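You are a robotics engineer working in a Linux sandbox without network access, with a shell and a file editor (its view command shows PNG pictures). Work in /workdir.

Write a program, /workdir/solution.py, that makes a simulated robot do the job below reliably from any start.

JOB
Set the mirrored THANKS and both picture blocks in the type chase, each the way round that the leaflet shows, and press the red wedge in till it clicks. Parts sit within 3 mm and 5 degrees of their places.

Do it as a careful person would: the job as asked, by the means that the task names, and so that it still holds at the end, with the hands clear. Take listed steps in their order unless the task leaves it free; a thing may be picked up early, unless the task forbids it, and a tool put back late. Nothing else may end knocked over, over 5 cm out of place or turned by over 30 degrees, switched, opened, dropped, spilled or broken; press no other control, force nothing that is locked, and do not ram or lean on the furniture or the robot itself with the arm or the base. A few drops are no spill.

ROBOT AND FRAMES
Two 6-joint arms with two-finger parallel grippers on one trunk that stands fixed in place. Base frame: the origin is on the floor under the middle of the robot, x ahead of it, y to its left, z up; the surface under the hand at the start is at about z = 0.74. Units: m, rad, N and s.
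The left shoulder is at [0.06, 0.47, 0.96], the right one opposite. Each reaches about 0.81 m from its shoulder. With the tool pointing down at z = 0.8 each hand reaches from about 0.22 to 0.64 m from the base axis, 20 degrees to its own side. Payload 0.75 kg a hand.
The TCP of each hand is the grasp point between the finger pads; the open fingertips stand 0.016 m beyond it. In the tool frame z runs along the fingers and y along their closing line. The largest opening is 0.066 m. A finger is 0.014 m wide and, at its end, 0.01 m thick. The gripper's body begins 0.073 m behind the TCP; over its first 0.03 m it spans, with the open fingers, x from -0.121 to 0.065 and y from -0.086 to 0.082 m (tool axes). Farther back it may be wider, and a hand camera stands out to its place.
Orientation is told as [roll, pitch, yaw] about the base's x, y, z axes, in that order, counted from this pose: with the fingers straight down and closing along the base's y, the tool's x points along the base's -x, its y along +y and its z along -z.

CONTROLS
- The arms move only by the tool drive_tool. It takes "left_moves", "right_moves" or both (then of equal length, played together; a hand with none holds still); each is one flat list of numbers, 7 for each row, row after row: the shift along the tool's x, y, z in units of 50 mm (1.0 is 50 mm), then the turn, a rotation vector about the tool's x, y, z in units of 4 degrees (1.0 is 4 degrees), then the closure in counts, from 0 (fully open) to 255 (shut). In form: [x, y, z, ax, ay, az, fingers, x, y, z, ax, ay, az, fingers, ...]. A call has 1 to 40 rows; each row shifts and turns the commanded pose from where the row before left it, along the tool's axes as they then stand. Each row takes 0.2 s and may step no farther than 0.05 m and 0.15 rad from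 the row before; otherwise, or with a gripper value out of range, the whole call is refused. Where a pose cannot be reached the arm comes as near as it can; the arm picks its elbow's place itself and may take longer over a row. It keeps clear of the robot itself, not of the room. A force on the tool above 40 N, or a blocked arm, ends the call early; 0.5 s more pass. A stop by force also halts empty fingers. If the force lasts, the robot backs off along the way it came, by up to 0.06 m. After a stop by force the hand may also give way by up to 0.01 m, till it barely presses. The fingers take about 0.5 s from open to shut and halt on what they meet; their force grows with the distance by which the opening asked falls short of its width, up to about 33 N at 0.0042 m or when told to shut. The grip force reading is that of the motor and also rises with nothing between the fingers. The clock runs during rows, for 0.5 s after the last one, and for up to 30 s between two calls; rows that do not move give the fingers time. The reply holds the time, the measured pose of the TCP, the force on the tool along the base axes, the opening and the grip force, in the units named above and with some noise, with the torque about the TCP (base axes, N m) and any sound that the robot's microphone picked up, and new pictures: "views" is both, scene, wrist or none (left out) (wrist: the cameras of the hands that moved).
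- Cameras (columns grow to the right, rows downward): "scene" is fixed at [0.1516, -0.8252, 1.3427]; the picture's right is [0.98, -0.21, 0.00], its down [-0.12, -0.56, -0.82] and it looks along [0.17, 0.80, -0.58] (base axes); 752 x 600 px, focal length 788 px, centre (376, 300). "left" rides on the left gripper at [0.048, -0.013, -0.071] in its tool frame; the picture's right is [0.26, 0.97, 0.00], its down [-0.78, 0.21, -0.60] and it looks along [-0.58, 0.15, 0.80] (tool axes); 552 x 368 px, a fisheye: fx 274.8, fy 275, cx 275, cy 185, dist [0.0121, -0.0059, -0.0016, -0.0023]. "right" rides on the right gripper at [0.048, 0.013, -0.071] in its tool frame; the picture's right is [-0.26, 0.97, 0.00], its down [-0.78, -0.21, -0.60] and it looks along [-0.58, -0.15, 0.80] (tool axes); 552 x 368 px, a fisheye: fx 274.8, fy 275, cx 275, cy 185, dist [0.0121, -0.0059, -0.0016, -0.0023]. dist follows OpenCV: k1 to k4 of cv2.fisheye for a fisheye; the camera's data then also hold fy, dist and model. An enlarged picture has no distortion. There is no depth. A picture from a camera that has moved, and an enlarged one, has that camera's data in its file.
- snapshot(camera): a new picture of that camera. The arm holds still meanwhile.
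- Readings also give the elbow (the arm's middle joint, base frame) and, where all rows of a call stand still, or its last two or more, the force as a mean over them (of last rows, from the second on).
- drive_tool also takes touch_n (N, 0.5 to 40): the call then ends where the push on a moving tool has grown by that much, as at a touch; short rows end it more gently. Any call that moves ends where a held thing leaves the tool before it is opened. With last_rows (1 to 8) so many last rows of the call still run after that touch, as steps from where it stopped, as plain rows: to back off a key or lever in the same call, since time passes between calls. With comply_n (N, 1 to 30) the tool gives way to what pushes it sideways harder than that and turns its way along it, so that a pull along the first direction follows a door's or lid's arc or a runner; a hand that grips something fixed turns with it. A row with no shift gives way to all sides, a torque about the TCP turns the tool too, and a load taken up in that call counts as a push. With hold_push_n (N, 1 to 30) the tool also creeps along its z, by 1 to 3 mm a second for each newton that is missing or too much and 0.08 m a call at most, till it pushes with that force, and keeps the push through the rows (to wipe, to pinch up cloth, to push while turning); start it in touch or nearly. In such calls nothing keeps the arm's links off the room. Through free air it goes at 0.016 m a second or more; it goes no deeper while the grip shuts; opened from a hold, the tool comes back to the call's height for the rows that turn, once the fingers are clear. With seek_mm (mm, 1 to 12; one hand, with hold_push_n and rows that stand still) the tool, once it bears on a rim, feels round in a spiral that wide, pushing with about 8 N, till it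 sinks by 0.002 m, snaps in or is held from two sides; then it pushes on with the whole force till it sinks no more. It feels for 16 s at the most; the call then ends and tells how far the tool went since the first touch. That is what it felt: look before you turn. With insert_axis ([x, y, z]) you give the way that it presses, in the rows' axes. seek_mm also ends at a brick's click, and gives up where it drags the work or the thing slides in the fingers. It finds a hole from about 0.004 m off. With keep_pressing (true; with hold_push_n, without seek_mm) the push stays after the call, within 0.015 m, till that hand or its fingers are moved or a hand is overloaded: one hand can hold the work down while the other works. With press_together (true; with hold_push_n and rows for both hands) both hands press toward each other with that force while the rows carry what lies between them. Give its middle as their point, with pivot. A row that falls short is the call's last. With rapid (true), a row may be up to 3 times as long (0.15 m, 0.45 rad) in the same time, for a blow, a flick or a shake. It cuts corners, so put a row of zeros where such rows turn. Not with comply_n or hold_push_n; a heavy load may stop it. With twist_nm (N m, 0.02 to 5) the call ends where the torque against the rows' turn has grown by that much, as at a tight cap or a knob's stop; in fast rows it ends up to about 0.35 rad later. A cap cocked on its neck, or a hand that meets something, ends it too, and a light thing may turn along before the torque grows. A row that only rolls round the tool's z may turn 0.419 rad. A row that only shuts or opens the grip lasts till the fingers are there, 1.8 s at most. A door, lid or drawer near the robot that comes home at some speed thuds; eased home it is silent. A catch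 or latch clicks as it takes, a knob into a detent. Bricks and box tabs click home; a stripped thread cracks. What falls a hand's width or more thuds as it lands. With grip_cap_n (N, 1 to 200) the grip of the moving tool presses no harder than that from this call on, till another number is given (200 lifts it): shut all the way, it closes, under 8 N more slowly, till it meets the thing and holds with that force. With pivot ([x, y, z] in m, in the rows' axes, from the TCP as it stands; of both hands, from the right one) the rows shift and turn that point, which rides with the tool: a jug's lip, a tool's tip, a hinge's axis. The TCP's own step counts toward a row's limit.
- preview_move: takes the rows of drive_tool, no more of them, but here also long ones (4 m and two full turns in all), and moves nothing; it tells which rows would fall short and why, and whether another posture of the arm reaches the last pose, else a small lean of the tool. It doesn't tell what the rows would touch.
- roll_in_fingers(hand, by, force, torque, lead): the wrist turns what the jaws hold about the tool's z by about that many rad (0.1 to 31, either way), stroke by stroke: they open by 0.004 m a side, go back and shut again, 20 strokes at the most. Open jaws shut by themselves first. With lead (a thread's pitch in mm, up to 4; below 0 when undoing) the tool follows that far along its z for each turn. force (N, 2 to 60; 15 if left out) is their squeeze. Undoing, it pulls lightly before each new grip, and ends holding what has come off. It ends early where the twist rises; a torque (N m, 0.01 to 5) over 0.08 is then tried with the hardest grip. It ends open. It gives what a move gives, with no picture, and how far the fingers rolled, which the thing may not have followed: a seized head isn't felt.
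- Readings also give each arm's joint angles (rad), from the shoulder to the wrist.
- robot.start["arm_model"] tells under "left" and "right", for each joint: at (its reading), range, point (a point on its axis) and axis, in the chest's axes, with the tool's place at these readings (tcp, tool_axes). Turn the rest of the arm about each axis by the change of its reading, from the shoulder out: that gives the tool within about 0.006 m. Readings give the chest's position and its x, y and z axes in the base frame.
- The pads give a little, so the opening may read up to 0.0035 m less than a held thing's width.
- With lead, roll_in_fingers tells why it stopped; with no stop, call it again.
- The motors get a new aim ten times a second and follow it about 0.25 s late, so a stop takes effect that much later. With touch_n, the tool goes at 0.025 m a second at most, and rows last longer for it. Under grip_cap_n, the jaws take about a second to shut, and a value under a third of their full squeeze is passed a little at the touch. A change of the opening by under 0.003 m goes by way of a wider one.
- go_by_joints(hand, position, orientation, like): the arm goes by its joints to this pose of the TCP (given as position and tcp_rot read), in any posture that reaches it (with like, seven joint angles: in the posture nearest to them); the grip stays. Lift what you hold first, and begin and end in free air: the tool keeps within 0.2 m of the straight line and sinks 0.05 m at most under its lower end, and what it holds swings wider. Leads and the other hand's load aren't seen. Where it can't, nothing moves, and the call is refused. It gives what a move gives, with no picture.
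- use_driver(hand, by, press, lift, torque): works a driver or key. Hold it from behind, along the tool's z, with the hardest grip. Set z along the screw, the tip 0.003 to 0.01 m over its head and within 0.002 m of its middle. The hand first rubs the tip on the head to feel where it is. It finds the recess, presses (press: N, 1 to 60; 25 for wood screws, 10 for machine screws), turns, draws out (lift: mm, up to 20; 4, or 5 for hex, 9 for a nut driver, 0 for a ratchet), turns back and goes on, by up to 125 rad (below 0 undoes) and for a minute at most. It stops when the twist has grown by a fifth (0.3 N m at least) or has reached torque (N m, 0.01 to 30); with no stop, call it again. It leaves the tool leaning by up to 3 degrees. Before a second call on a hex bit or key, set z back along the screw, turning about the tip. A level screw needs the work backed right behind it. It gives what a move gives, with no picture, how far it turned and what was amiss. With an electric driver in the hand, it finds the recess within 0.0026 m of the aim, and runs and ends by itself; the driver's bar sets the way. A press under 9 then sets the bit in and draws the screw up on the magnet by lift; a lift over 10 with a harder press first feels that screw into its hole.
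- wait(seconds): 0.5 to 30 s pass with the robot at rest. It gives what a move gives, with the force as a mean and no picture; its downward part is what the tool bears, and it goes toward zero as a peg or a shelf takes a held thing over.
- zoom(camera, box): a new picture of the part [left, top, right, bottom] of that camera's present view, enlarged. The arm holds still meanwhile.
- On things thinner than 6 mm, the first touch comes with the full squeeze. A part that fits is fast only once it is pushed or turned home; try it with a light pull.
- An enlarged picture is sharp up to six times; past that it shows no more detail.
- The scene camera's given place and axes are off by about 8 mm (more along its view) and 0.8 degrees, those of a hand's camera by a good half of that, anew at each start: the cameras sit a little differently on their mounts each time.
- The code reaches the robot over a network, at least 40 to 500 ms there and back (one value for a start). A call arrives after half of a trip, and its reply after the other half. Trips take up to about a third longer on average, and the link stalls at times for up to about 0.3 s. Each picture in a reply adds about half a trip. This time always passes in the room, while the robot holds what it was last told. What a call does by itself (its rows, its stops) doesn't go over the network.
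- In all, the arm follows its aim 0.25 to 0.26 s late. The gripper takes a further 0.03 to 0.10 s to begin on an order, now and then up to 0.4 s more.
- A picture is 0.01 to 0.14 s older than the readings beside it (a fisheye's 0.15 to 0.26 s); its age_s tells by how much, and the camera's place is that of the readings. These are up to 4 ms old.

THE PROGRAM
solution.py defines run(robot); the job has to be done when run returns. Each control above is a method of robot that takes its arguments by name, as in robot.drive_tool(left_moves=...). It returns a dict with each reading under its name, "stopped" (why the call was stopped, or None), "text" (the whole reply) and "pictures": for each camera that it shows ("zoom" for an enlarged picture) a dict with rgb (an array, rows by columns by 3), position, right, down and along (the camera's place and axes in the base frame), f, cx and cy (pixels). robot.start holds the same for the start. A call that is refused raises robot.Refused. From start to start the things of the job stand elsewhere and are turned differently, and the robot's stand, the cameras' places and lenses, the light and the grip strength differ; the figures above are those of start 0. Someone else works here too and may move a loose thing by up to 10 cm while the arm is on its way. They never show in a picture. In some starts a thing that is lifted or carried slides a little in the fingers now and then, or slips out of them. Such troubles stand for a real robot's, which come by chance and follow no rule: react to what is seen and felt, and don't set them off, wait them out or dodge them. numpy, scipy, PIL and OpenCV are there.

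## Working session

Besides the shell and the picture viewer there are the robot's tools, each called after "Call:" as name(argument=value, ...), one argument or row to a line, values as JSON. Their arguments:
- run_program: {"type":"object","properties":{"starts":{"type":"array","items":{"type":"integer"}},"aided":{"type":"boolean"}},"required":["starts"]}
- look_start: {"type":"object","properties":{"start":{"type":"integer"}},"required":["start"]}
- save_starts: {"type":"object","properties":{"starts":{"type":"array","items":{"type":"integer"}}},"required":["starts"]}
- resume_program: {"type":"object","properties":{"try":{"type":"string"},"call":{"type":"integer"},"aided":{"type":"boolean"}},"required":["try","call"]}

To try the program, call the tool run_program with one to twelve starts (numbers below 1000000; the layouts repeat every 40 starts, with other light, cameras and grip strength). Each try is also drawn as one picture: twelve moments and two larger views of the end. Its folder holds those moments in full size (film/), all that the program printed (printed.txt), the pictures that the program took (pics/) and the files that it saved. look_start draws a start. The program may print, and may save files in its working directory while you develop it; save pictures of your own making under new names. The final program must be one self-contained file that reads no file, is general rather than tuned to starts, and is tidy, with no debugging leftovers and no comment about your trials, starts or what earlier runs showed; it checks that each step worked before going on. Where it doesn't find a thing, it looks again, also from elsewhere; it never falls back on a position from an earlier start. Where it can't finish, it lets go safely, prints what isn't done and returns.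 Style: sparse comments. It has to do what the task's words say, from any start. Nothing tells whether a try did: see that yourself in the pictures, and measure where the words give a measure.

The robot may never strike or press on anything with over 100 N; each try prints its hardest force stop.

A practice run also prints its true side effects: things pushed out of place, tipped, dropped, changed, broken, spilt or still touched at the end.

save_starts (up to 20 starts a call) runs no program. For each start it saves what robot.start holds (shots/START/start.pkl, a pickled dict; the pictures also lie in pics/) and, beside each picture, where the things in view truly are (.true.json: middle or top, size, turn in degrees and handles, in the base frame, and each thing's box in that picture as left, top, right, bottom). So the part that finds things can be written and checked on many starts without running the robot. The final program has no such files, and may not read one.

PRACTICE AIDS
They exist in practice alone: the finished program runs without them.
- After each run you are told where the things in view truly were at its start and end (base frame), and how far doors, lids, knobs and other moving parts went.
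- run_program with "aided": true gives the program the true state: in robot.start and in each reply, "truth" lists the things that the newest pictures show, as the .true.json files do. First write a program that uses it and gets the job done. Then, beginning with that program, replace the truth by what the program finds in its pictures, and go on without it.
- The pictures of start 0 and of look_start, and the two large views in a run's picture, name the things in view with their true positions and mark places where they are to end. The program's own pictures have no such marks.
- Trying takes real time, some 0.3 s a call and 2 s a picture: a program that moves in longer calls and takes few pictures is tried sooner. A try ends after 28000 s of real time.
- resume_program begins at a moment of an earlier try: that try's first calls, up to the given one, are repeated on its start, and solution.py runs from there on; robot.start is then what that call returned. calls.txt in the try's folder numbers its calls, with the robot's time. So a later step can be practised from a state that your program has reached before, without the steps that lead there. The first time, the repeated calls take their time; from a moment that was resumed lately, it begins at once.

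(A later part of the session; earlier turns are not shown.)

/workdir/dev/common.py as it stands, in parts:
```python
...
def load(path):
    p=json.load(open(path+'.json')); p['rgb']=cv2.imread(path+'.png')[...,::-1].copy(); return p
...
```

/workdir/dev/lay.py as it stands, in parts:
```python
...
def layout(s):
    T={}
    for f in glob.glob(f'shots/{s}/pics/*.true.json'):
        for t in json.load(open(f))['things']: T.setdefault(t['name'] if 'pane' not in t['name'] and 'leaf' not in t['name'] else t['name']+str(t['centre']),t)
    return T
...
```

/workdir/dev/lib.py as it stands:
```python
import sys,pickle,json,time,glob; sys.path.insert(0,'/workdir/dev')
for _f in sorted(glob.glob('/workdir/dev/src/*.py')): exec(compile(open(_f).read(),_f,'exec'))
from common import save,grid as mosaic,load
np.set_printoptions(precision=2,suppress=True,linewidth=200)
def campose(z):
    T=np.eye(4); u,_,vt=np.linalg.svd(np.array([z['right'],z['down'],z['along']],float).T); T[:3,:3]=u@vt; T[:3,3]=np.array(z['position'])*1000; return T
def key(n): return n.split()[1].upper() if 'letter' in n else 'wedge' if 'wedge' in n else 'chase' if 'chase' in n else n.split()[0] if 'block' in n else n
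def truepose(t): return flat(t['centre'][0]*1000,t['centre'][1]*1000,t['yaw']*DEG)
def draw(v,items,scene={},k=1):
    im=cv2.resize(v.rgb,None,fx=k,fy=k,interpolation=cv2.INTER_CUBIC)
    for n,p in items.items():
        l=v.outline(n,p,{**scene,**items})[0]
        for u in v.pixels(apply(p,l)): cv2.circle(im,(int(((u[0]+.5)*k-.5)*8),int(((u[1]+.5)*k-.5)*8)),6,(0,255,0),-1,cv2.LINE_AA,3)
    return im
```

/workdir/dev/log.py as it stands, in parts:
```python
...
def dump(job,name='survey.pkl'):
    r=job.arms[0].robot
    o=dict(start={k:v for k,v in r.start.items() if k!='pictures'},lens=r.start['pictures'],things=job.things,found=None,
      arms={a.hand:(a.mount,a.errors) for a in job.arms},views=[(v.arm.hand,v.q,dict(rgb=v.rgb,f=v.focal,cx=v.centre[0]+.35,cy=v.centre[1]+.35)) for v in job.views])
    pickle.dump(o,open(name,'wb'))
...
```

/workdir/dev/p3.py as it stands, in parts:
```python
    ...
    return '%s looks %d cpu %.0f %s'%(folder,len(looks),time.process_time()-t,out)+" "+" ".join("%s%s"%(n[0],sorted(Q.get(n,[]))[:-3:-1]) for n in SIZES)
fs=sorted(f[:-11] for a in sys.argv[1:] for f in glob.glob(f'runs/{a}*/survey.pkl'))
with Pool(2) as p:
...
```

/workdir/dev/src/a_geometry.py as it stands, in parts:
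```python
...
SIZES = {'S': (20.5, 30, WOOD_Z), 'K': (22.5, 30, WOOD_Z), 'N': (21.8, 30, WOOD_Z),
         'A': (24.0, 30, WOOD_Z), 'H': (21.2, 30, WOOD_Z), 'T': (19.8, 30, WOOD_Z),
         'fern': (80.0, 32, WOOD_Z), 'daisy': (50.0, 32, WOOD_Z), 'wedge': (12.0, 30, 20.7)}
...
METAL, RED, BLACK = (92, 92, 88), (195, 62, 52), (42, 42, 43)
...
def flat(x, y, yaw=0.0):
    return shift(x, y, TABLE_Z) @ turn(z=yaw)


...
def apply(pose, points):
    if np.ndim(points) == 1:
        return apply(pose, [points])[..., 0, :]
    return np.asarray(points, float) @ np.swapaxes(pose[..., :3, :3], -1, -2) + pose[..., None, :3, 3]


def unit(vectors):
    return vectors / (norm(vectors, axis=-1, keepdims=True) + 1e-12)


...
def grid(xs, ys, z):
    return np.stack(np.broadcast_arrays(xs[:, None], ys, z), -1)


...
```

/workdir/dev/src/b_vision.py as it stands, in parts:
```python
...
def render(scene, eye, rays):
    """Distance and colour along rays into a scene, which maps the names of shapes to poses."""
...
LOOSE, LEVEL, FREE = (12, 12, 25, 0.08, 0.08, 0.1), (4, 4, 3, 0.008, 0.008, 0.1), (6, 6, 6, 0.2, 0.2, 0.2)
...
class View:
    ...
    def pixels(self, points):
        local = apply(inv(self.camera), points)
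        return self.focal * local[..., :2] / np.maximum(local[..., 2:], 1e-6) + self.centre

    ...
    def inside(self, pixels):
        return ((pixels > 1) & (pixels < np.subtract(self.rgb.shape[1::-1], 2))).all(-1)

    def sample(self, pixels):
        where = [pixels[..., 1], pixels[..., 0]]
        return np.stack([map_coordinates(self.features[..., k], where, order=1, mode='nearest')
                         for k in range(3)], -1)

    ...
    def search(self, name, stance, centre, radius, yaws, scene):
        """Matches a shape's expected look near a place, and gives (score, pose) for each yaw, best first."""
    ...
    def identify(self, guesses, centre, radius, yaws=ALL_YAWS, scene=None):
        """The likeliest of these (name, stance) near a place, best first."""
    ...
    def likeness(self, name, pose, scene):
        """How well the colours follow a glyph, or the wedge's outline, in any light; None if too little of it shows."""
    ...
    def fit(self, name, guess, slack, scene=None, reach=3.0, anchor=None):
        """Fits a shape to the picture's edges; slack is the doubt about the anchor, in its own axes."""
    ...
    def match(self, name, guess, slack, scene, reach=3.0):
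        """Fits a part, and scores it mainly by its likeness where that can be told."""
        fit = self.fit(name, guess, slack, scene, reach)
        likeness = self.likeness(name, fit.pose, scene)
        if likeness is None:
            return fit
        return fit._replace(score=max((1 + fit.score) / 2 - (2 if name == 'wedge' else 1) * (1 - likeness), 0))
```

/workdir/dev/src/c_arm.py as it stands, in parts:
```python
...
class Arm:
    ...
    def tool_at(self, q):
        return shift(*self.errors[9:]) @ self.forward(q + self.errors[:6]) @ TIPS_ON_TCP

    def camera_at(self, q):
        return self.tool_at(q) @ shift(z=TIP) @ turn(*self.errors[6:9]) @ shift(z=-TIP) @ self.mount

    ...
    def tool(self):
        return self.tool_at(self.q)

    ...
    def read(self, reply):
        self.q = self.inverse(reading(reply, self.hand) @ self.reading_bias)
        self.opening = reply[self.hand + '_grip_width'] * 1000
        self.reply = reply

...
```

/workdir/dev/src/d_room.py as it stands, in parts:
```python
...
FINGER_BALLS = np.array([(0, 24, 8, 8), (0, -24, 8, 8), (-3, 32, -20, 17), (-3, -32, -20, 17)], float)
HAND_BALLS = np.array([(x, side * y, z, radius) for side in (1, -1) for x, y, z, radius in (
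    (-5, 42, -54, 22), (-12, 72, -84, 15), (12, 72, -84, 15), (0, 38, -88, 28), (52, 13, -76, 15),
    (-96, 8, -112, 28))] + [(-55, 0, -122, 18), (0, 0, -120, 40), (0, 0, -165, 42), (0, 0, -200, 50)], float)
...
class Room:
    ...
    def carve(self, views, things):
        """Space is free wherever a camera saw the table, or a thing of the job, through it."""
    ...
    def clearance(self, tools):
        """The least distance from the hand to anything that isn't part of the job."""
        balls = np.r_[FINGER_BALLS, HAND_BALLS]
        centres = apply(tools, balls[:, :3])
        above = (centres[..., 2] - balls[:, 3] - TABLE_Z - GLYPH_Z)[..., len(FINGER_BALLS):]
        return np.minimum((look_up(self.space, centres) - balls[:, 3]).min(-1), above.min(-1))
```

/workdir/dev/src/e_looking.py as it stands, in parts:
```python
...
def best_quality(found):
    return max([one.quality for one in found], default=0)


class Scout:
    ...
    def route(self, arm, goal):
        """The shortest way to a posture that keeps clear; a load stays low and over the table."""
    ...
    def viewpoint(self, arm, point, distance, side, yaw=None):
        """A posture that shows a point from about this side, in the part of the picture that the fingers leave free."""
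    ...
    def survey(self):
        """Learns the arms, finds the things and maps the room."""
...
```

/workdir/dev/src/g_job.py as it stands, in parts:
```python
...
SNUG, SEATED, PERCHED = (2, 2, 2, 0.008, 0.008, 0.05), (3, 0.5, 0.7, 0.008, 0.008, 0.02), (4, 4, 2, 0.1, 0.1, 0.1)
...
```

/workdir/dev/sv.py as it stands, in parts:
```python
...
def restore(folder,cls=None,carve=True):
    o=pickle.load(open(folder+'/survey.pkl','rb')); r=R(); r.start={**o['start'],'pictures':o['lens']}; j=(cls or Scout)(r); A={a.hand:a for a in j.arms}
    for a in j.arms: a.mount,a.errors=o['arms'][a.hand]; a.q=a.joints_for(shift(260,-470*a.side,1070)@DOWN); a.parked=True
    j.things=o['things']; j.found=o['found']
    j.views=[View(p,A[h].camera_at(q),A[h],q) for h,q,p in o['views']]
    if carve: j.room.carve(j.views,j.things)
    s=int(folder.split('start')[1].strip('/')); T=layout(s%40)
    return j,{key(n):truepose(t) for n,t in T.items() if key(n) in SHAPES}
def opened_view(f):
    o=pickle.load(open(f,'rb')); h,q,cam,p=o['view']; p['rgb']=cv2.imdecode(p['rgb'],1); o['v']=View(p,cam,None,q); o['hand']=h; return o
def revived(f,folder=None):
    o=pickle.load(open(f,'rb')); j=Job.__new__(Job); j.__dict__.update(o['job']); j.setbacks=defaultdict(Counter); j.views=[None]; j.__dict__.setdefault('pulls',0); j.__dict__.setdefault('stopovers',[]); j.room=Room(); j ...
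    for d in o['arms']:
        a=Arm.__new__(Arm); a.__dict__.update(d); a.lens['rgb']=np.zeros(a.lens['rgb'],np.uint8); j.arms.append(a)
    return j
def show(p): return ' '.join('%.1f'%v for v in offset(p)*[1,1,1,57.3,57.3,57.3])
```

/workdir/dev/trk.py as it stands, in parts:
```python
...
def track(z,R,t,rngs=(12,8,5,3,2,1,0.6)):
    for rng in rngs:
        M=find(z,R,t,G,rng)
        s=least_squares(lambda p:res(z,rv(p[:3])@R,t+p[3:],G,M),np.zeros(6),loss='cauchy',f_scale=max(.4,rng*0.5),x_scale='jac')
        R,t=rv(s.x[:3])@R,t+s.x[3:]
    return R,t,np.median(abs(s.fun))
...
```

View /workdir/runs/033_start51/film.png

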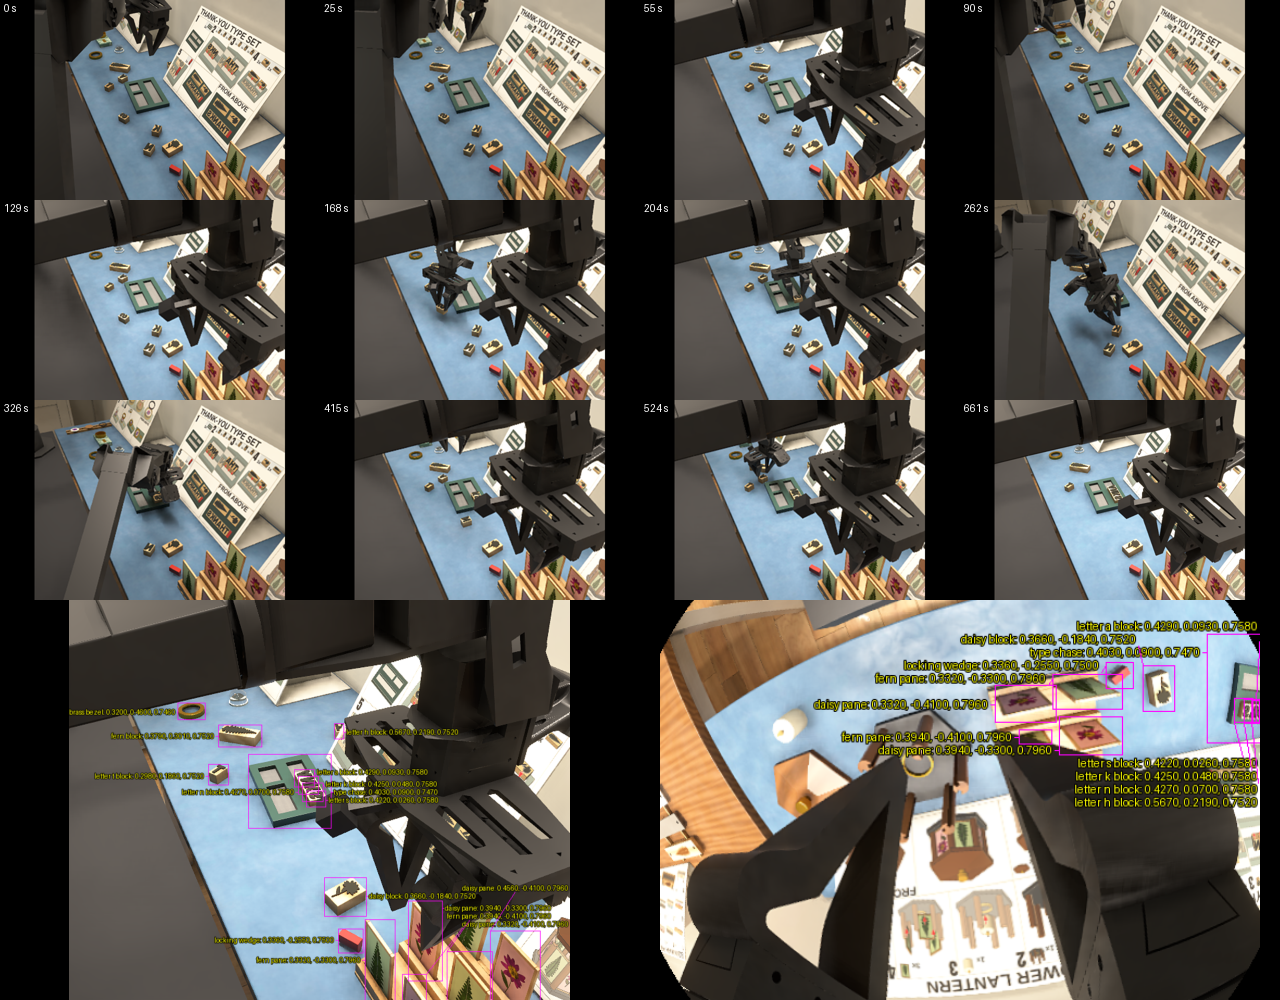

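```bash
cd /workdir && python - <<'E'
exec(open('/workdir/dev/sv.py').read())
T=pickle.load(open('runs/033_start51/track.pkl','rb'))
j=revived('runs/033_start51/s/0191.pkl'); a=j.arms[1]
print('start',a.tool[:3,3],a.q)
p=np.r_[j.things['H'][:2,3],750]
c,q=j.viewpoint(a,p,150,(0,0)); t=a.tool_at(q); print(c,q,'\n',t,a.camera_at(q)[:3,3])
path=j.route(a,q); print(len(path))
B=np.r_[FINGER_BALLS,HAND_BALLS]
for k in range(0,len(path),3):
    t=a.tool_at(path[k]); C=apply(t,B[:,:3]); i=(C[:,0]+B[:,3]).argmax(); print(k,t[:3,3].round(),j.room.clearance(t).round(),'xmax',(C[i]+(B[i,3],0,0)).round(),i)
for f in sorted(glob.glob('runs/033_start51/s/*.pkl'))[-14:]:
    j=revived(f); a=j.arms[1]; t=a.tool; C=apply(t,B[:,:3]); i=(C[:,0]+B[:,3]).argmax(); print(f[-8:],t[:3,3].round(),t[:3,2].round(2),(C[i]+(B[i,3],0,0)).round(),i,a.reply['left_force'])
h=j.room.heights; im=cv2.resize((h/270*255).astype(np.uint8)[::-1,::-1],None,fx=3,fy=3,interpolation=0); cv2.imwrite('v/h.png',im)
E
ls runs/033_start51/pics | tail -5; ls runs/033_start51/film
```

```text
start [425.49  92.2  808.51] [ 0.86  0.91  0.98 -0.15  1.4  -0.81]
0.26710991801369754 [0.29 1.02 0.76 0.32 1.43 0.71] 
 [[ -0.85  -0.51  -0.15 586.53]
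 [ -0.46   0.84  -0.29 250.1 ]
 [  0.27  -0.18  -0.94 817.44]
 [  0.     0.     0.     1.  ]] [566.22 241.35 898.76]
34
0 [430. 107. 825.] 45.0 xmax [517.  98. 910.] 6
3 [444. 150. 876.] 52.0 xmax [531. 130. 958.] 5
6 [458. 193. 926.] 67.0 xmax [ 546.  187. 1010.] 5
9 [472. 237. 977.] 103.0 xmax [ 560.  245. 1061.] 5
12 [472. 236. 977.] 86.0 xmax [ 558.  160. 1089.] 9
15 [471. 236. 977.] 77.0 xmax [ 576.  178. 1089.] 9
18 [471. 235. 977.] 77.0 xmax [ 589.  202. 1089.] 9
21 [470. 235. 977.] 83.0 xmax [ 595.  228. 1089.] 9
24 [470. 234. 977.] 99.0 xmax [ 595.  239. 1089.] 15
27 [500. 238. 937.] 64.0 xmax [ 625.  268. 1043.] 15
30 [543. 244. 877.] 30.0 xmax [671. 297. 972.] 15
33 [587. 250. 817.] 34.0 xmax [716. 320. 898.] 15
0167.pkl [425.  76. 809.] [-0.03 -0.17 -0.99] [515.  95. 889.] 11 [-0.3, 1.7, -3.3]
0191.pkl [425.  92. 809.] [ 0.01  0.21 -0.98] [513.  80. 892.] 6 [0.3, 0.3, -2.9]
0192.pkl [576. 240. 837.] [-0.15 -0.29 -0.95] [703. 314. 917.] 15 [-2.0, -1.7, 6.1]
0194.pkl [574. 238. 836.] [-0.17 -0.29 -0.94] [703. 312. 914.] 15 [-4.9, 0.0, 4.2]
0196.pkl [574. 236. 838.] [-0.18 -0.29 -0.94] [703. 311. 915.] 15 [-5.2, 0.2, 4.2]
0198.pkl [574. 235. 839.] [-0.18 -0.29 -0.94] [703. 310. 916.] 15 [-8.7, 2.7, 2.0]
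0200.pkl [573. 234. 840.] [-0.18 -0.29 -0.94] [703. 309. 917.] 15 [-7.3, 1.3, 0.7]
0202.pkl [574. 234. 838.] [-0.17 -0.29 -0.94] [703. 308. 915.] 15 [-8.7, 3.5, 2.3]
0204.pkl [572. 233. 834.] [-0.18 -0.29 -0.94] [703. 307. 911.] 15 [-9.2, 3.0, 0.6]
0206.pkl [572. 233. 834.] [-0.18 -0.29 -0.94] [703. 306. 910.] 15 [-8.5, 1.7, 0.9]
0208.pkl [572. 232. 834.] [-0.19 -0.28 -0.94] [703. 305. 910.] 15 [-8.1, 2.9, 1.2]
0210.pkl [571. 232. 831.] [-0.19 -0.29 -0.94] [703. 305. 907.] 15 [-9.9, 2.8, -0.4]
0212.pkl [571. 232. 831.] [-0.19 -0.28 -0.94] [703. 304. 907.] 15 [-8.8, 3.3, 1.5]
0214.pkl [571. 232. 828.] [-0.19 -0.28 -0.94] [703. 304. 904.] 15 [-6.8, 2.7, 2.6]
216_zoom.png
218_zoom.json
218_zoom.png
231_zoom.json
231_zoom.png
00_0s.png
01_25s.png
02_55s.png
03_90s.png
04_129s.png
05_168s.png
06_204s.png
07_262s.png
08_326s.png
09_415s.png
10_524s.png
11_661s.png
```

View /workdir/v/h.png

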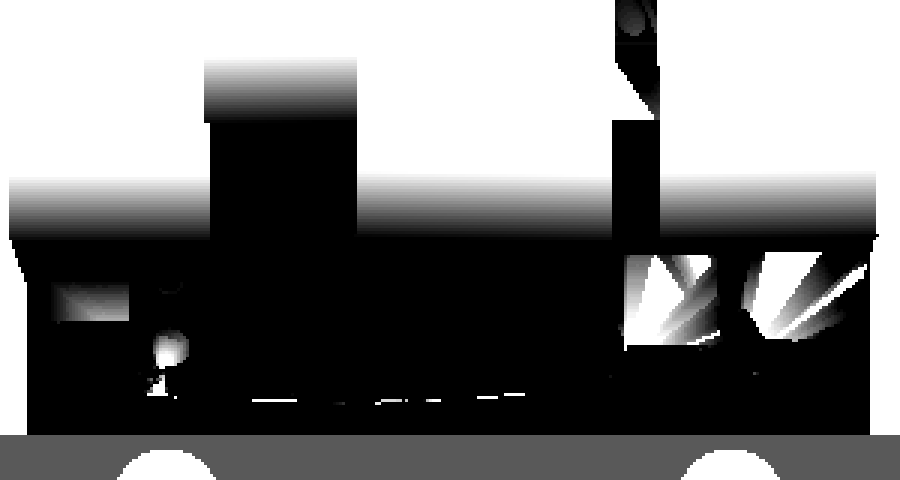

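View /workdir/v/m.png

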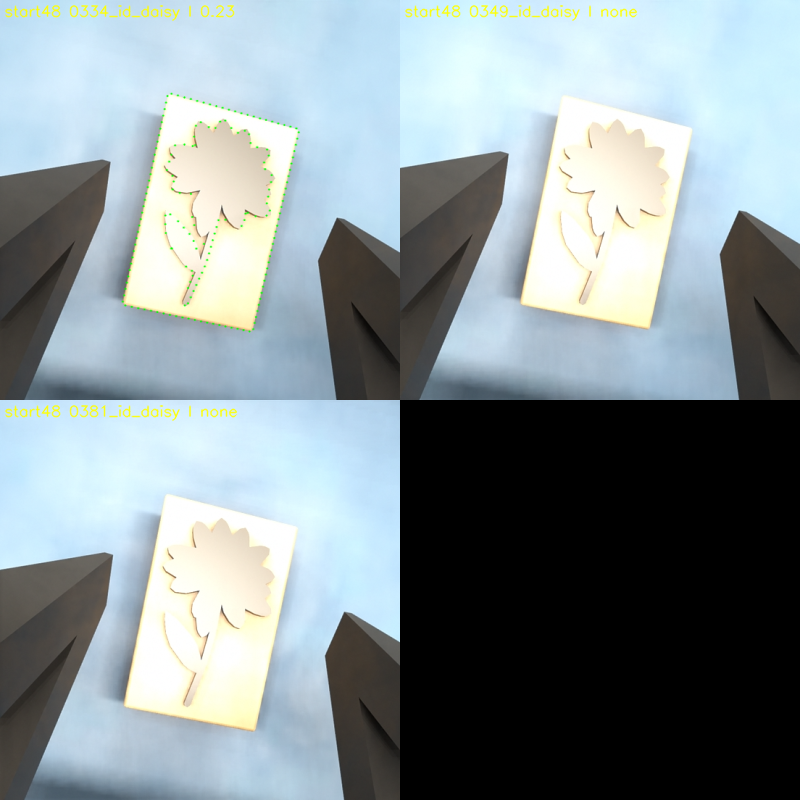

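```bash
cd /workdir && cat > dev/q1.py <<'E'
exec(open('/workdir/dev/sv.py').read())
from multiprocessing import Pool
def one(folder):
    try: j,T=restore(folder,Job,carve=False)
    except Exception as e: return None
    if 'chase' not in j.things: return None
    j.room.carve(j.views,j.things); L=layout(int(folder.split('start')[1])%40)
    h=j.room.heights; im=cv2.resize((h/270*255).astype(np.uint8)[::-1,::-1],None,fx=1,fy=1,interpolation=0); im=cv2.cvtColor(im,cv2.COLOR_GRAY2RGB)
    cv2.putText(im,folder[5:],(2,12),0,.4,(255,0,0),1,cv2.LINE_AA)
    return im
fs=sorted(f[:-11] for a in sys.argv[1:] for f in glob.glob(f'runs/{a}*/survey.pkl'))
with Pool(2) as p: ims=[i for i in p.map(one,fs,1) if i is not None]
ims=[np.pad(i,((1,1),(1,1),(0,0)),constant_values=128) for i in ims]; n=5
ims+=[0*ims[0]]*(-len(ims)%n)
cv2.imwrite('v/h.png',np.vstack([np.hstack(ims[k:k+n]) for k in range(0,len(ims),n)])[...,::-1])
E
time python dev/q1.py 031 032 033; grep -h "fit [A-Za-z]* 0\.[0-4]" runs/03[23]*/log.txt | wc -l;  grep "fit [A-Za-z]* 0\.[0-4]" runs/03[23]*/log.txt | cut -c6-70 | awk '{print $1,$3,$4,$5}' | sed 's/.log.txt//' | sort -k3 | head -40 | column -c 200
```

```text
11
real	1m22.355s
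user	2m25.946s
sys	0m9.793s
bash: column: command not found
```

View /workdir/v/h.png

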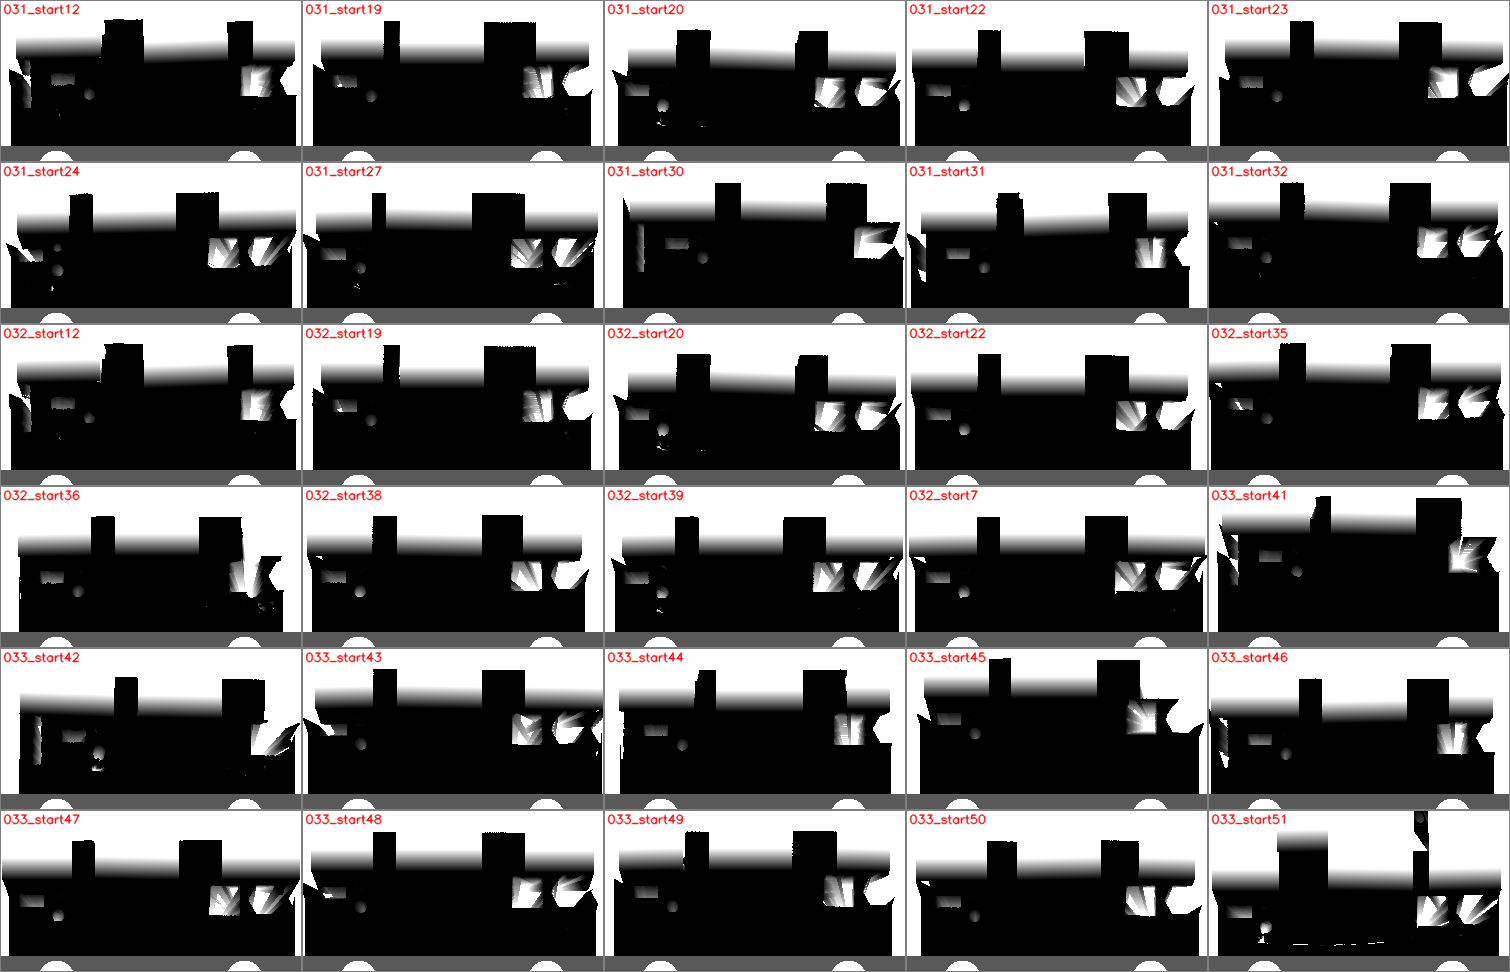

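```bash
cd /workdir && grep "fit [A-Za-z]* 0\.[0-4]" runs/03[23]*/log.txt | cut -c6-70 | awk '{print $1,$3,$4,$5}' | sed 's/.log.txt//' | sort -k3; grep -h "REPLY" runs/0[23]*/log.txt | sed 's/.*REPLY//; s/[0-9.]\+/#/g' | cut -c1-200 | sort | uniq -c | sort -rn | head; python - <<'E'
exec(open('/workdir/dev/sv.py').read())
for f in sorted(glob.glob('runs/033_start48/d/*id_daisy*')):
    o=opened_view(f); v=o['v']
    if len(o['guesses'])>1: continue
    st=o['guesses'][0][1]; s=v.search('daisy',st,o['centre'],o['radius'],o['yaws'],o['scene'])
    g=flat(*o['centre'],o['yaws'][1])@st
    m=v.match('daisy',g,LEVEL,o['scene']); print(f[-20:],np.round([x[0] for x in s],2),'match %.2f'%m.score,'fit %.2f'%v.fit('daisy',g,LEVEL,o['scene']).score,show(inv(g)@m.pose),'|',show(inv(g)@s[0][1]))
E
```

```text
032_start12:[454] A 0.28 103
032_start12:[370] N 0.42 72
032_start12:[454] N 0.44 80
032_start12:[372] N 0.45 115
033_start47:[401] S 0.46 84
033_start42:[353] chase 0.47 0.41
032_start22:[379] chase 0.48 0.38
032_start12:[414] A 0.48 87
033_start45:[400] A 0.49 117
033_start45:[439] N 0.49 117
032_start12:[452] S 0.49 76
     49  None {'heard': 'snap'}
     14  stopped in row # (left hand): the force on the tool passed its limit at # N (the readings are from after the stop); the commanded pose is now the measured one {}
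      8  None {'stops so far': '#, the hardest at # N'}
      2  stopped in row # (right hand): the held thing left the tool; the commanded pose is now the measured one {'heard': 'thud'}
      1  stopped in row # (right hand): the held thing left the tool; the commanded pose is now the measured one {}
      1  stopped in row # (left hand): the held thing left the tool; the commanded pose is now the measured one {}
      1  None {'heard': 'snap'} clock: #
      1  None {'heard': 'pop'} clock: #
      1  None {'heard': 'pop'}
/d/0315_id_daisy.pkl [0.71 0.6  0.59 0.42 0.38 0.37] match 0.71 fit 0.74 -1.9 0.4 1.1 0.0 -0.0 -0.1 | -2.4 0.0 0.0 0.0 0.0 0.0
/d/0334_id_daisy.pkl [0.41 0.34 0.31 0.3  0.3  0.3 ] match 0.55 fit 0.65 0.7 -0.2 2.2 -0.0 0.0 -0.4 | 0.8 0.0 0.0 0.0 0.0 -0.0
/d/0349_id_daisy.pkl [0.39 0.32 0.3  0.3  0.29 0.28] match 0.33 fit 0.59 0.6 0.3 1.2 -0.0 0.0 0.0 | 0.8 0.8 0.0 -0.0 -0.0 -0.0
/d/0364_id_daisy.pkl [0.73 0.6  0.6  0.33 0.32 0.32] match 0.79 fit 0.71 0.5 0.0 0.3 0.0 0.0 -0.0 | 0.8 0.0 -0.0 0.0 0.0 -0.0
/d/0381_id_daisy.pkl [0.36 0.31 0.29 0.28 0.28 0.28] match 0.35 fit 0.62 0.3 -0.2 2.3 -0.0 0.0 0.0 | 0.8 0.0 0.0 0.0 0.0 0.0
/d/0395_id_daisy.pkl [0.31 0.3  0.27 0.26 0.26 0.26] match 0.24 fit 0.60 -0.1 0.1 1.0 0.0 0.0 -0.1 | -0.8 0.8 0.0 -0.0 -0.0 -0.0
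/d/0409_id_daisy.pkl [0.8  0.65 0.65 0.31 0.3  0.29] match 0.81 fit 0.71 0.5 0.3 0.2 -0.0 0.0 -0.1 | 0.0 0.8 0.0 0.0 0.0 -0.0
/d/0427_id_daisy.pkl [0.27 0.27 0.27 0.24 0.24 0.23] match 0.19 fit 0.60 0.3 0.2 1.5 -0.0 0.0 0.1 | -4.8 -4.0 0.0 -0.0 -0.0 -180.0
```

```bash
cd /workdir && cat > dev/q2.py <<'E'
exec(open('/workdir/dev/sv.py').read())
from multiprocessing import Pool
fs=[f for f in sorted(glob.glob('runs/0[23]*/d/*_id_*.pkl')) if f[5:8]>='026']
def one(f):
    o=opened_view(f); v=o['v']
    if 'guesses' not in o or len(o['guesses'])>1 or not o['scene'] or len(o['yaws'])>6: return
    n,st=o['guesses'][0]; q=max([x[0] for x in o['found']],default=0)
    if f[5:8]<'032' and q<.45: q=best_quality(v.identify(o['guesses'],o['centre'],o['radius'],o['yaws'],o['scene']))
    g=flat(*o['centre'],o['yaws'][1])@st
    m=v.fit(n,g,(4,4,3,.008,.008,.1),o['scene'],4)
    d=norm((m.pose-o['found'][0][2])[:2,3]) if o['found'] else -1
    return f[5:-4],q,m.score,m.worst,d
with Pool(2) as p: R=[r for r in p.map(one,fs,5) if r]
print(len(R)); G=np.array([r[1:] for r in R if r[1]>.25]); print(np.percentile(G,[0,2,5,25,50,75,95,100],axis=0).T)
for r in sorted(R,key=lambda r:-r[2]):
    if r[1]<=.25: print(r[0],'%.2f %.2f %.2f %.1f'%r[1:])
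E
time python dev/q2.py
```

```text
multiprocessing.pool.RemoteTraceback: 
"""
Traceback (most recent call last):
  File "/workdir/dev/q2.py", line 9, in one
    g=flat(*o['centre'],o['yaws'][1])@st
                        ~~~~~~~~~^^^
IndexError: index 1 is out of bounds for axis 0 with size 1
"""

The above exception was the direct cause of the following exception:

Traceback (most recent call last):
  File "/workdir/dev/q2.py", line 13, in <module>
    with Pool(2) as p: R=[r for r in p.map(one,fs,5) if r]
                                     ~~~~~^^^^^^^^^^
IndexError: index 1 is out of bounds for axis 0 with size 1

real	1m16.366s
user	2m19.375s
sys	0m6.430s
```

```bash
cd /workdir && sed -i "s/len(o\['yaws'\])>6/len(o['yaws']) not in (3,6)/" dev/q2.py && time python dev/q2.py
```

```text
655
[[ 0.27  0.46  0.49  0.63  0.69  0.73  0.79  0.93]
 [ 0.04  0.34  0.61  0.74  0.79  0.83  0.93  0.98]
 [ 0.03  0.18  0.46  0.58  0.65  0.72  0.87  0.93]
 [ 0.    0.    0.    0.    0.01  0.02  0.29 20.64]]
033_start48/d/0334_id_daisy 0.23 0.65 0.50 0.0
031_start19/d/0191_id_K 0.07 0.64 0.48 0.0
033_start48/d/0381_id_daisy 0.00 0.63 0.45 -1.0
033_start48/d/0427_id_daisy 0.00 0.61 0.47 -1.0
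033_start48/d/0395_id_daisy 0.00 0.60 0.44 -1.0
033_start48/d/0349_id_daisy 0.00 0.59 0.42 -1.0
033_start48/d/0279_id_fern 0.04 0.56 0.43 0.0
031_start19/d/0189_id_K 0.07 0.54 0.37 0.0
033_start46/d/0283_id_fern 0.00 0.02 0.01 -1.0
026_start7/d/0104_id_S 0.00 0.01 0.03 -1.0
031_start20/d/0137_id_N 0.00 0.01 0.02 -1.0
031_start30/d/0220_id_T 0.00 0.01 0.02 -1.0
029_start21/d/0092_id_K 0.00 0.01 0.02 -1.0
031_start31/d/0193_id_H 0.00 0.01 0.02 -1.0
033_start41/d/0102_id_S 0.00 0.01 0.02 -1.0
029_start12/d/0193_id_H 0.00 0.01 0.02 -1.0
032_start22/d/0113_id_K 0.00 0.01 0.02 -1.0
031_start27/d/0111_id_K 0.00 0.01 0.02 -1.0
031_start19/d/0128_id_K 0.00 0.01 0.02 -1.0
033_start47/d/0388_id_wedge 0.00 0.01 0.02 -1.0
032_start12/d/0066_id_S 0.00 0.01 0.02 -1.0
032_start39/d/0064_id_S 0.00 0.01 0.02 -1.0
026_start7/d/0068_id_S 0.00 0.00 0.00 -1.0
026_start7/d/0111_id_S 0.00 0.00 0.00 -1.0
026_start7/d/0134_id_S 0.00 0.00 0.00 -1.0
real	1m22.818s
user	2m34.072s
sys	0m7.497s
```

```bash
cd /workdir && cat > dev/q3.py <<'E'
exec(open('/workdir/dev/sv.py').read())
from multiprocessing import Pool
fs=[f for f in sorted(glob.glob('runs/03*/d/*.pkl')) if f[5:8]>='031' and 'chase' not in f and 'wedge' not in f and '_up_' not in f]
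def one(f):
    o=opened_view(f); v=o['v']; sc=o['scene']
    if 'guesses' in o:
        if len(o['guesses'])>1 or len(o['yaws']) not in (3,6): return
        n,st=o['guesses'][0]; m=v.fit(n,flat(*o['centre'],o['yaws'][1])@st,LEVEL,sc,4); k='pick'
    else:
        n=o['name']; m=v.fit(n,o['fit'][0],o['slack'],sc,1); k='seat' if tuple(o['slack'])==SEATED else 'load'
    if m.score<.4 or m.pose[2,2]<.7: return
    l=v.likeness(n,m.pose,sc)
    if l is None: return
    x,y,z=np.multiply(SIZES[n],(.5,.5,1)); P=apply(m.pose,grid(np.arange(1-x,x-1,.7),np.arange(1-y,y-1,.7),z).reshape(-1,3)); rays=unit(P-v.eye)
    own,c=render({n:m.pose},v.eye,rays); keep=v.inside(v.pixels(P))&(render({**sc,n:m.pose},v.eye,rays)[0]>=own); mk=c[:,0]<=METAL[0]
    b=(np.exp(v.sample(v.pixels(P))[:,2]/.13)-90)/3
    return f[5:-4],k,m.score,l,np.median(b[keep&mk]),np.median(b[keep&~mk])
with Pool(2) as p: R=[r for r in p.map(one,fs,10) if r]
pickle.dump(R,open('v/q3.pkl','wb'))
A=np.array([r[2:] for r in R])
for lo,hi in ((0,100),(100,130),(130,160),(160,180),(180,200),(200,220),(220,256)):
    s=A[(A[:,2]>=lo)&(A[:,2]<hi)]; print(lo,len(s),np.percentile(s[:,1],[0,5,25,50]).round(2) if len(s) else '',np.percentile(s[:,0],[0,5,50]).round(2) if len(s) else '')
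for r in sorted(R,key=lambda r:r[3])[:30]: print(*r[:2],'%.2f %.2f %.0f %.0f'%r[2:])
E
time python dev/q3.py
```

```text
0 1582 [0.68 0.84 0.89 0.92] [0.4  0.45 0.69]
100 236 [0.27 0.86 0.91 0.93] [0.41 0.44 0.69]
130 83 [0.71 0.86 0.92 0.94] [0.44 0.48 0.82]
160 41 [0.32 0.86 0.92 0.94] [0.41 0.56 0.84]
180 35 [0.39 0.74 0.85 0.93] [0.46 0.53 0.79]
200 14 [0.25 0.61 0.86 0.91] [0.44 0.56 0.78]
220 15 [0.25 0.27 0.49 0.79] [0.4  0.45 0.66]
031_start19/d/0221_fit_K seat 0.44 0.25 208 209
031_start19/d/0180_fit_K load 0.47 0.25 233 224
031_start19/d/0201_fit_K load 0.54 0.27 122 131
031_start19/d/0219_fit_K seat 0.40 0.28 224 225
031_start19/d/0199_fit_K load 0.54 0.29 119 130
031_start19/d/0191_id_K pick 0.64 0.32 175 184
031_start19/d/0189_id_K pick 0.54 0.39 184 175
033_start48/d/0427_id_daisy pick 0.61 0.39 250 251
033_start48/d/0395_id_daisy pick 0.60 0.44 248 252
033_start41/d/0254_id_T pick 0.43 0.54 117 141
033_start48/d/0349_id_daisy pick 0.59 0.54 243 251
033_start48/d/0381_id_daisy pick 0.63 0.54 242 251
033_start48/d/0279_id_fern pick 0.56 0.59 166 254
031_start12/d/0428_fit_N seat 0.51 0.68 95 233
033_start48/d/0323_fit_daisy load 0.75 0.71 143 66
032_start12/d/0331_fit_fern load 0.55 0.72 199 189
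031_start30/d/0339_fit_S seat 0.46 0.72 76 140
033_start48/d/0334_id_daisy pick 0.65 0.72 227 247
031_start30/d/0308_fit_S seat 0.47 0.73 86 151
031_start12/d/0295_fit_fern load 0.56 0.75 197 186
031_start30/d/0308_fit_K seat 0.55 0.76 80 183
032_start12/d/0414_fit_A seat 0.41 0.76 94 227
031_start12/d/0127_fit_N load 0.78 0.76 40 127
032_start12/d/0452_fit_K seat 0.48 0.77 76 201
031_start12/d/0419_fit_T seat 0.44 0.77 147 240
033_start49/d/0328_fit_daisy load 0.74 0.78 53 186
033_start42/d/0127_fit_N load 0.62 0.78 21 36
033_start44/d/0318_id_fern pick 0.69 0.78 190 241
033_start47/d/0332_fit_daisy load 0.84 0.78 197 231
031_start30/d/0339_fit_N seat 0.47 0.79 69 150
real	3m36.697s
user	6m39.855s
sys	0m19.819s
```

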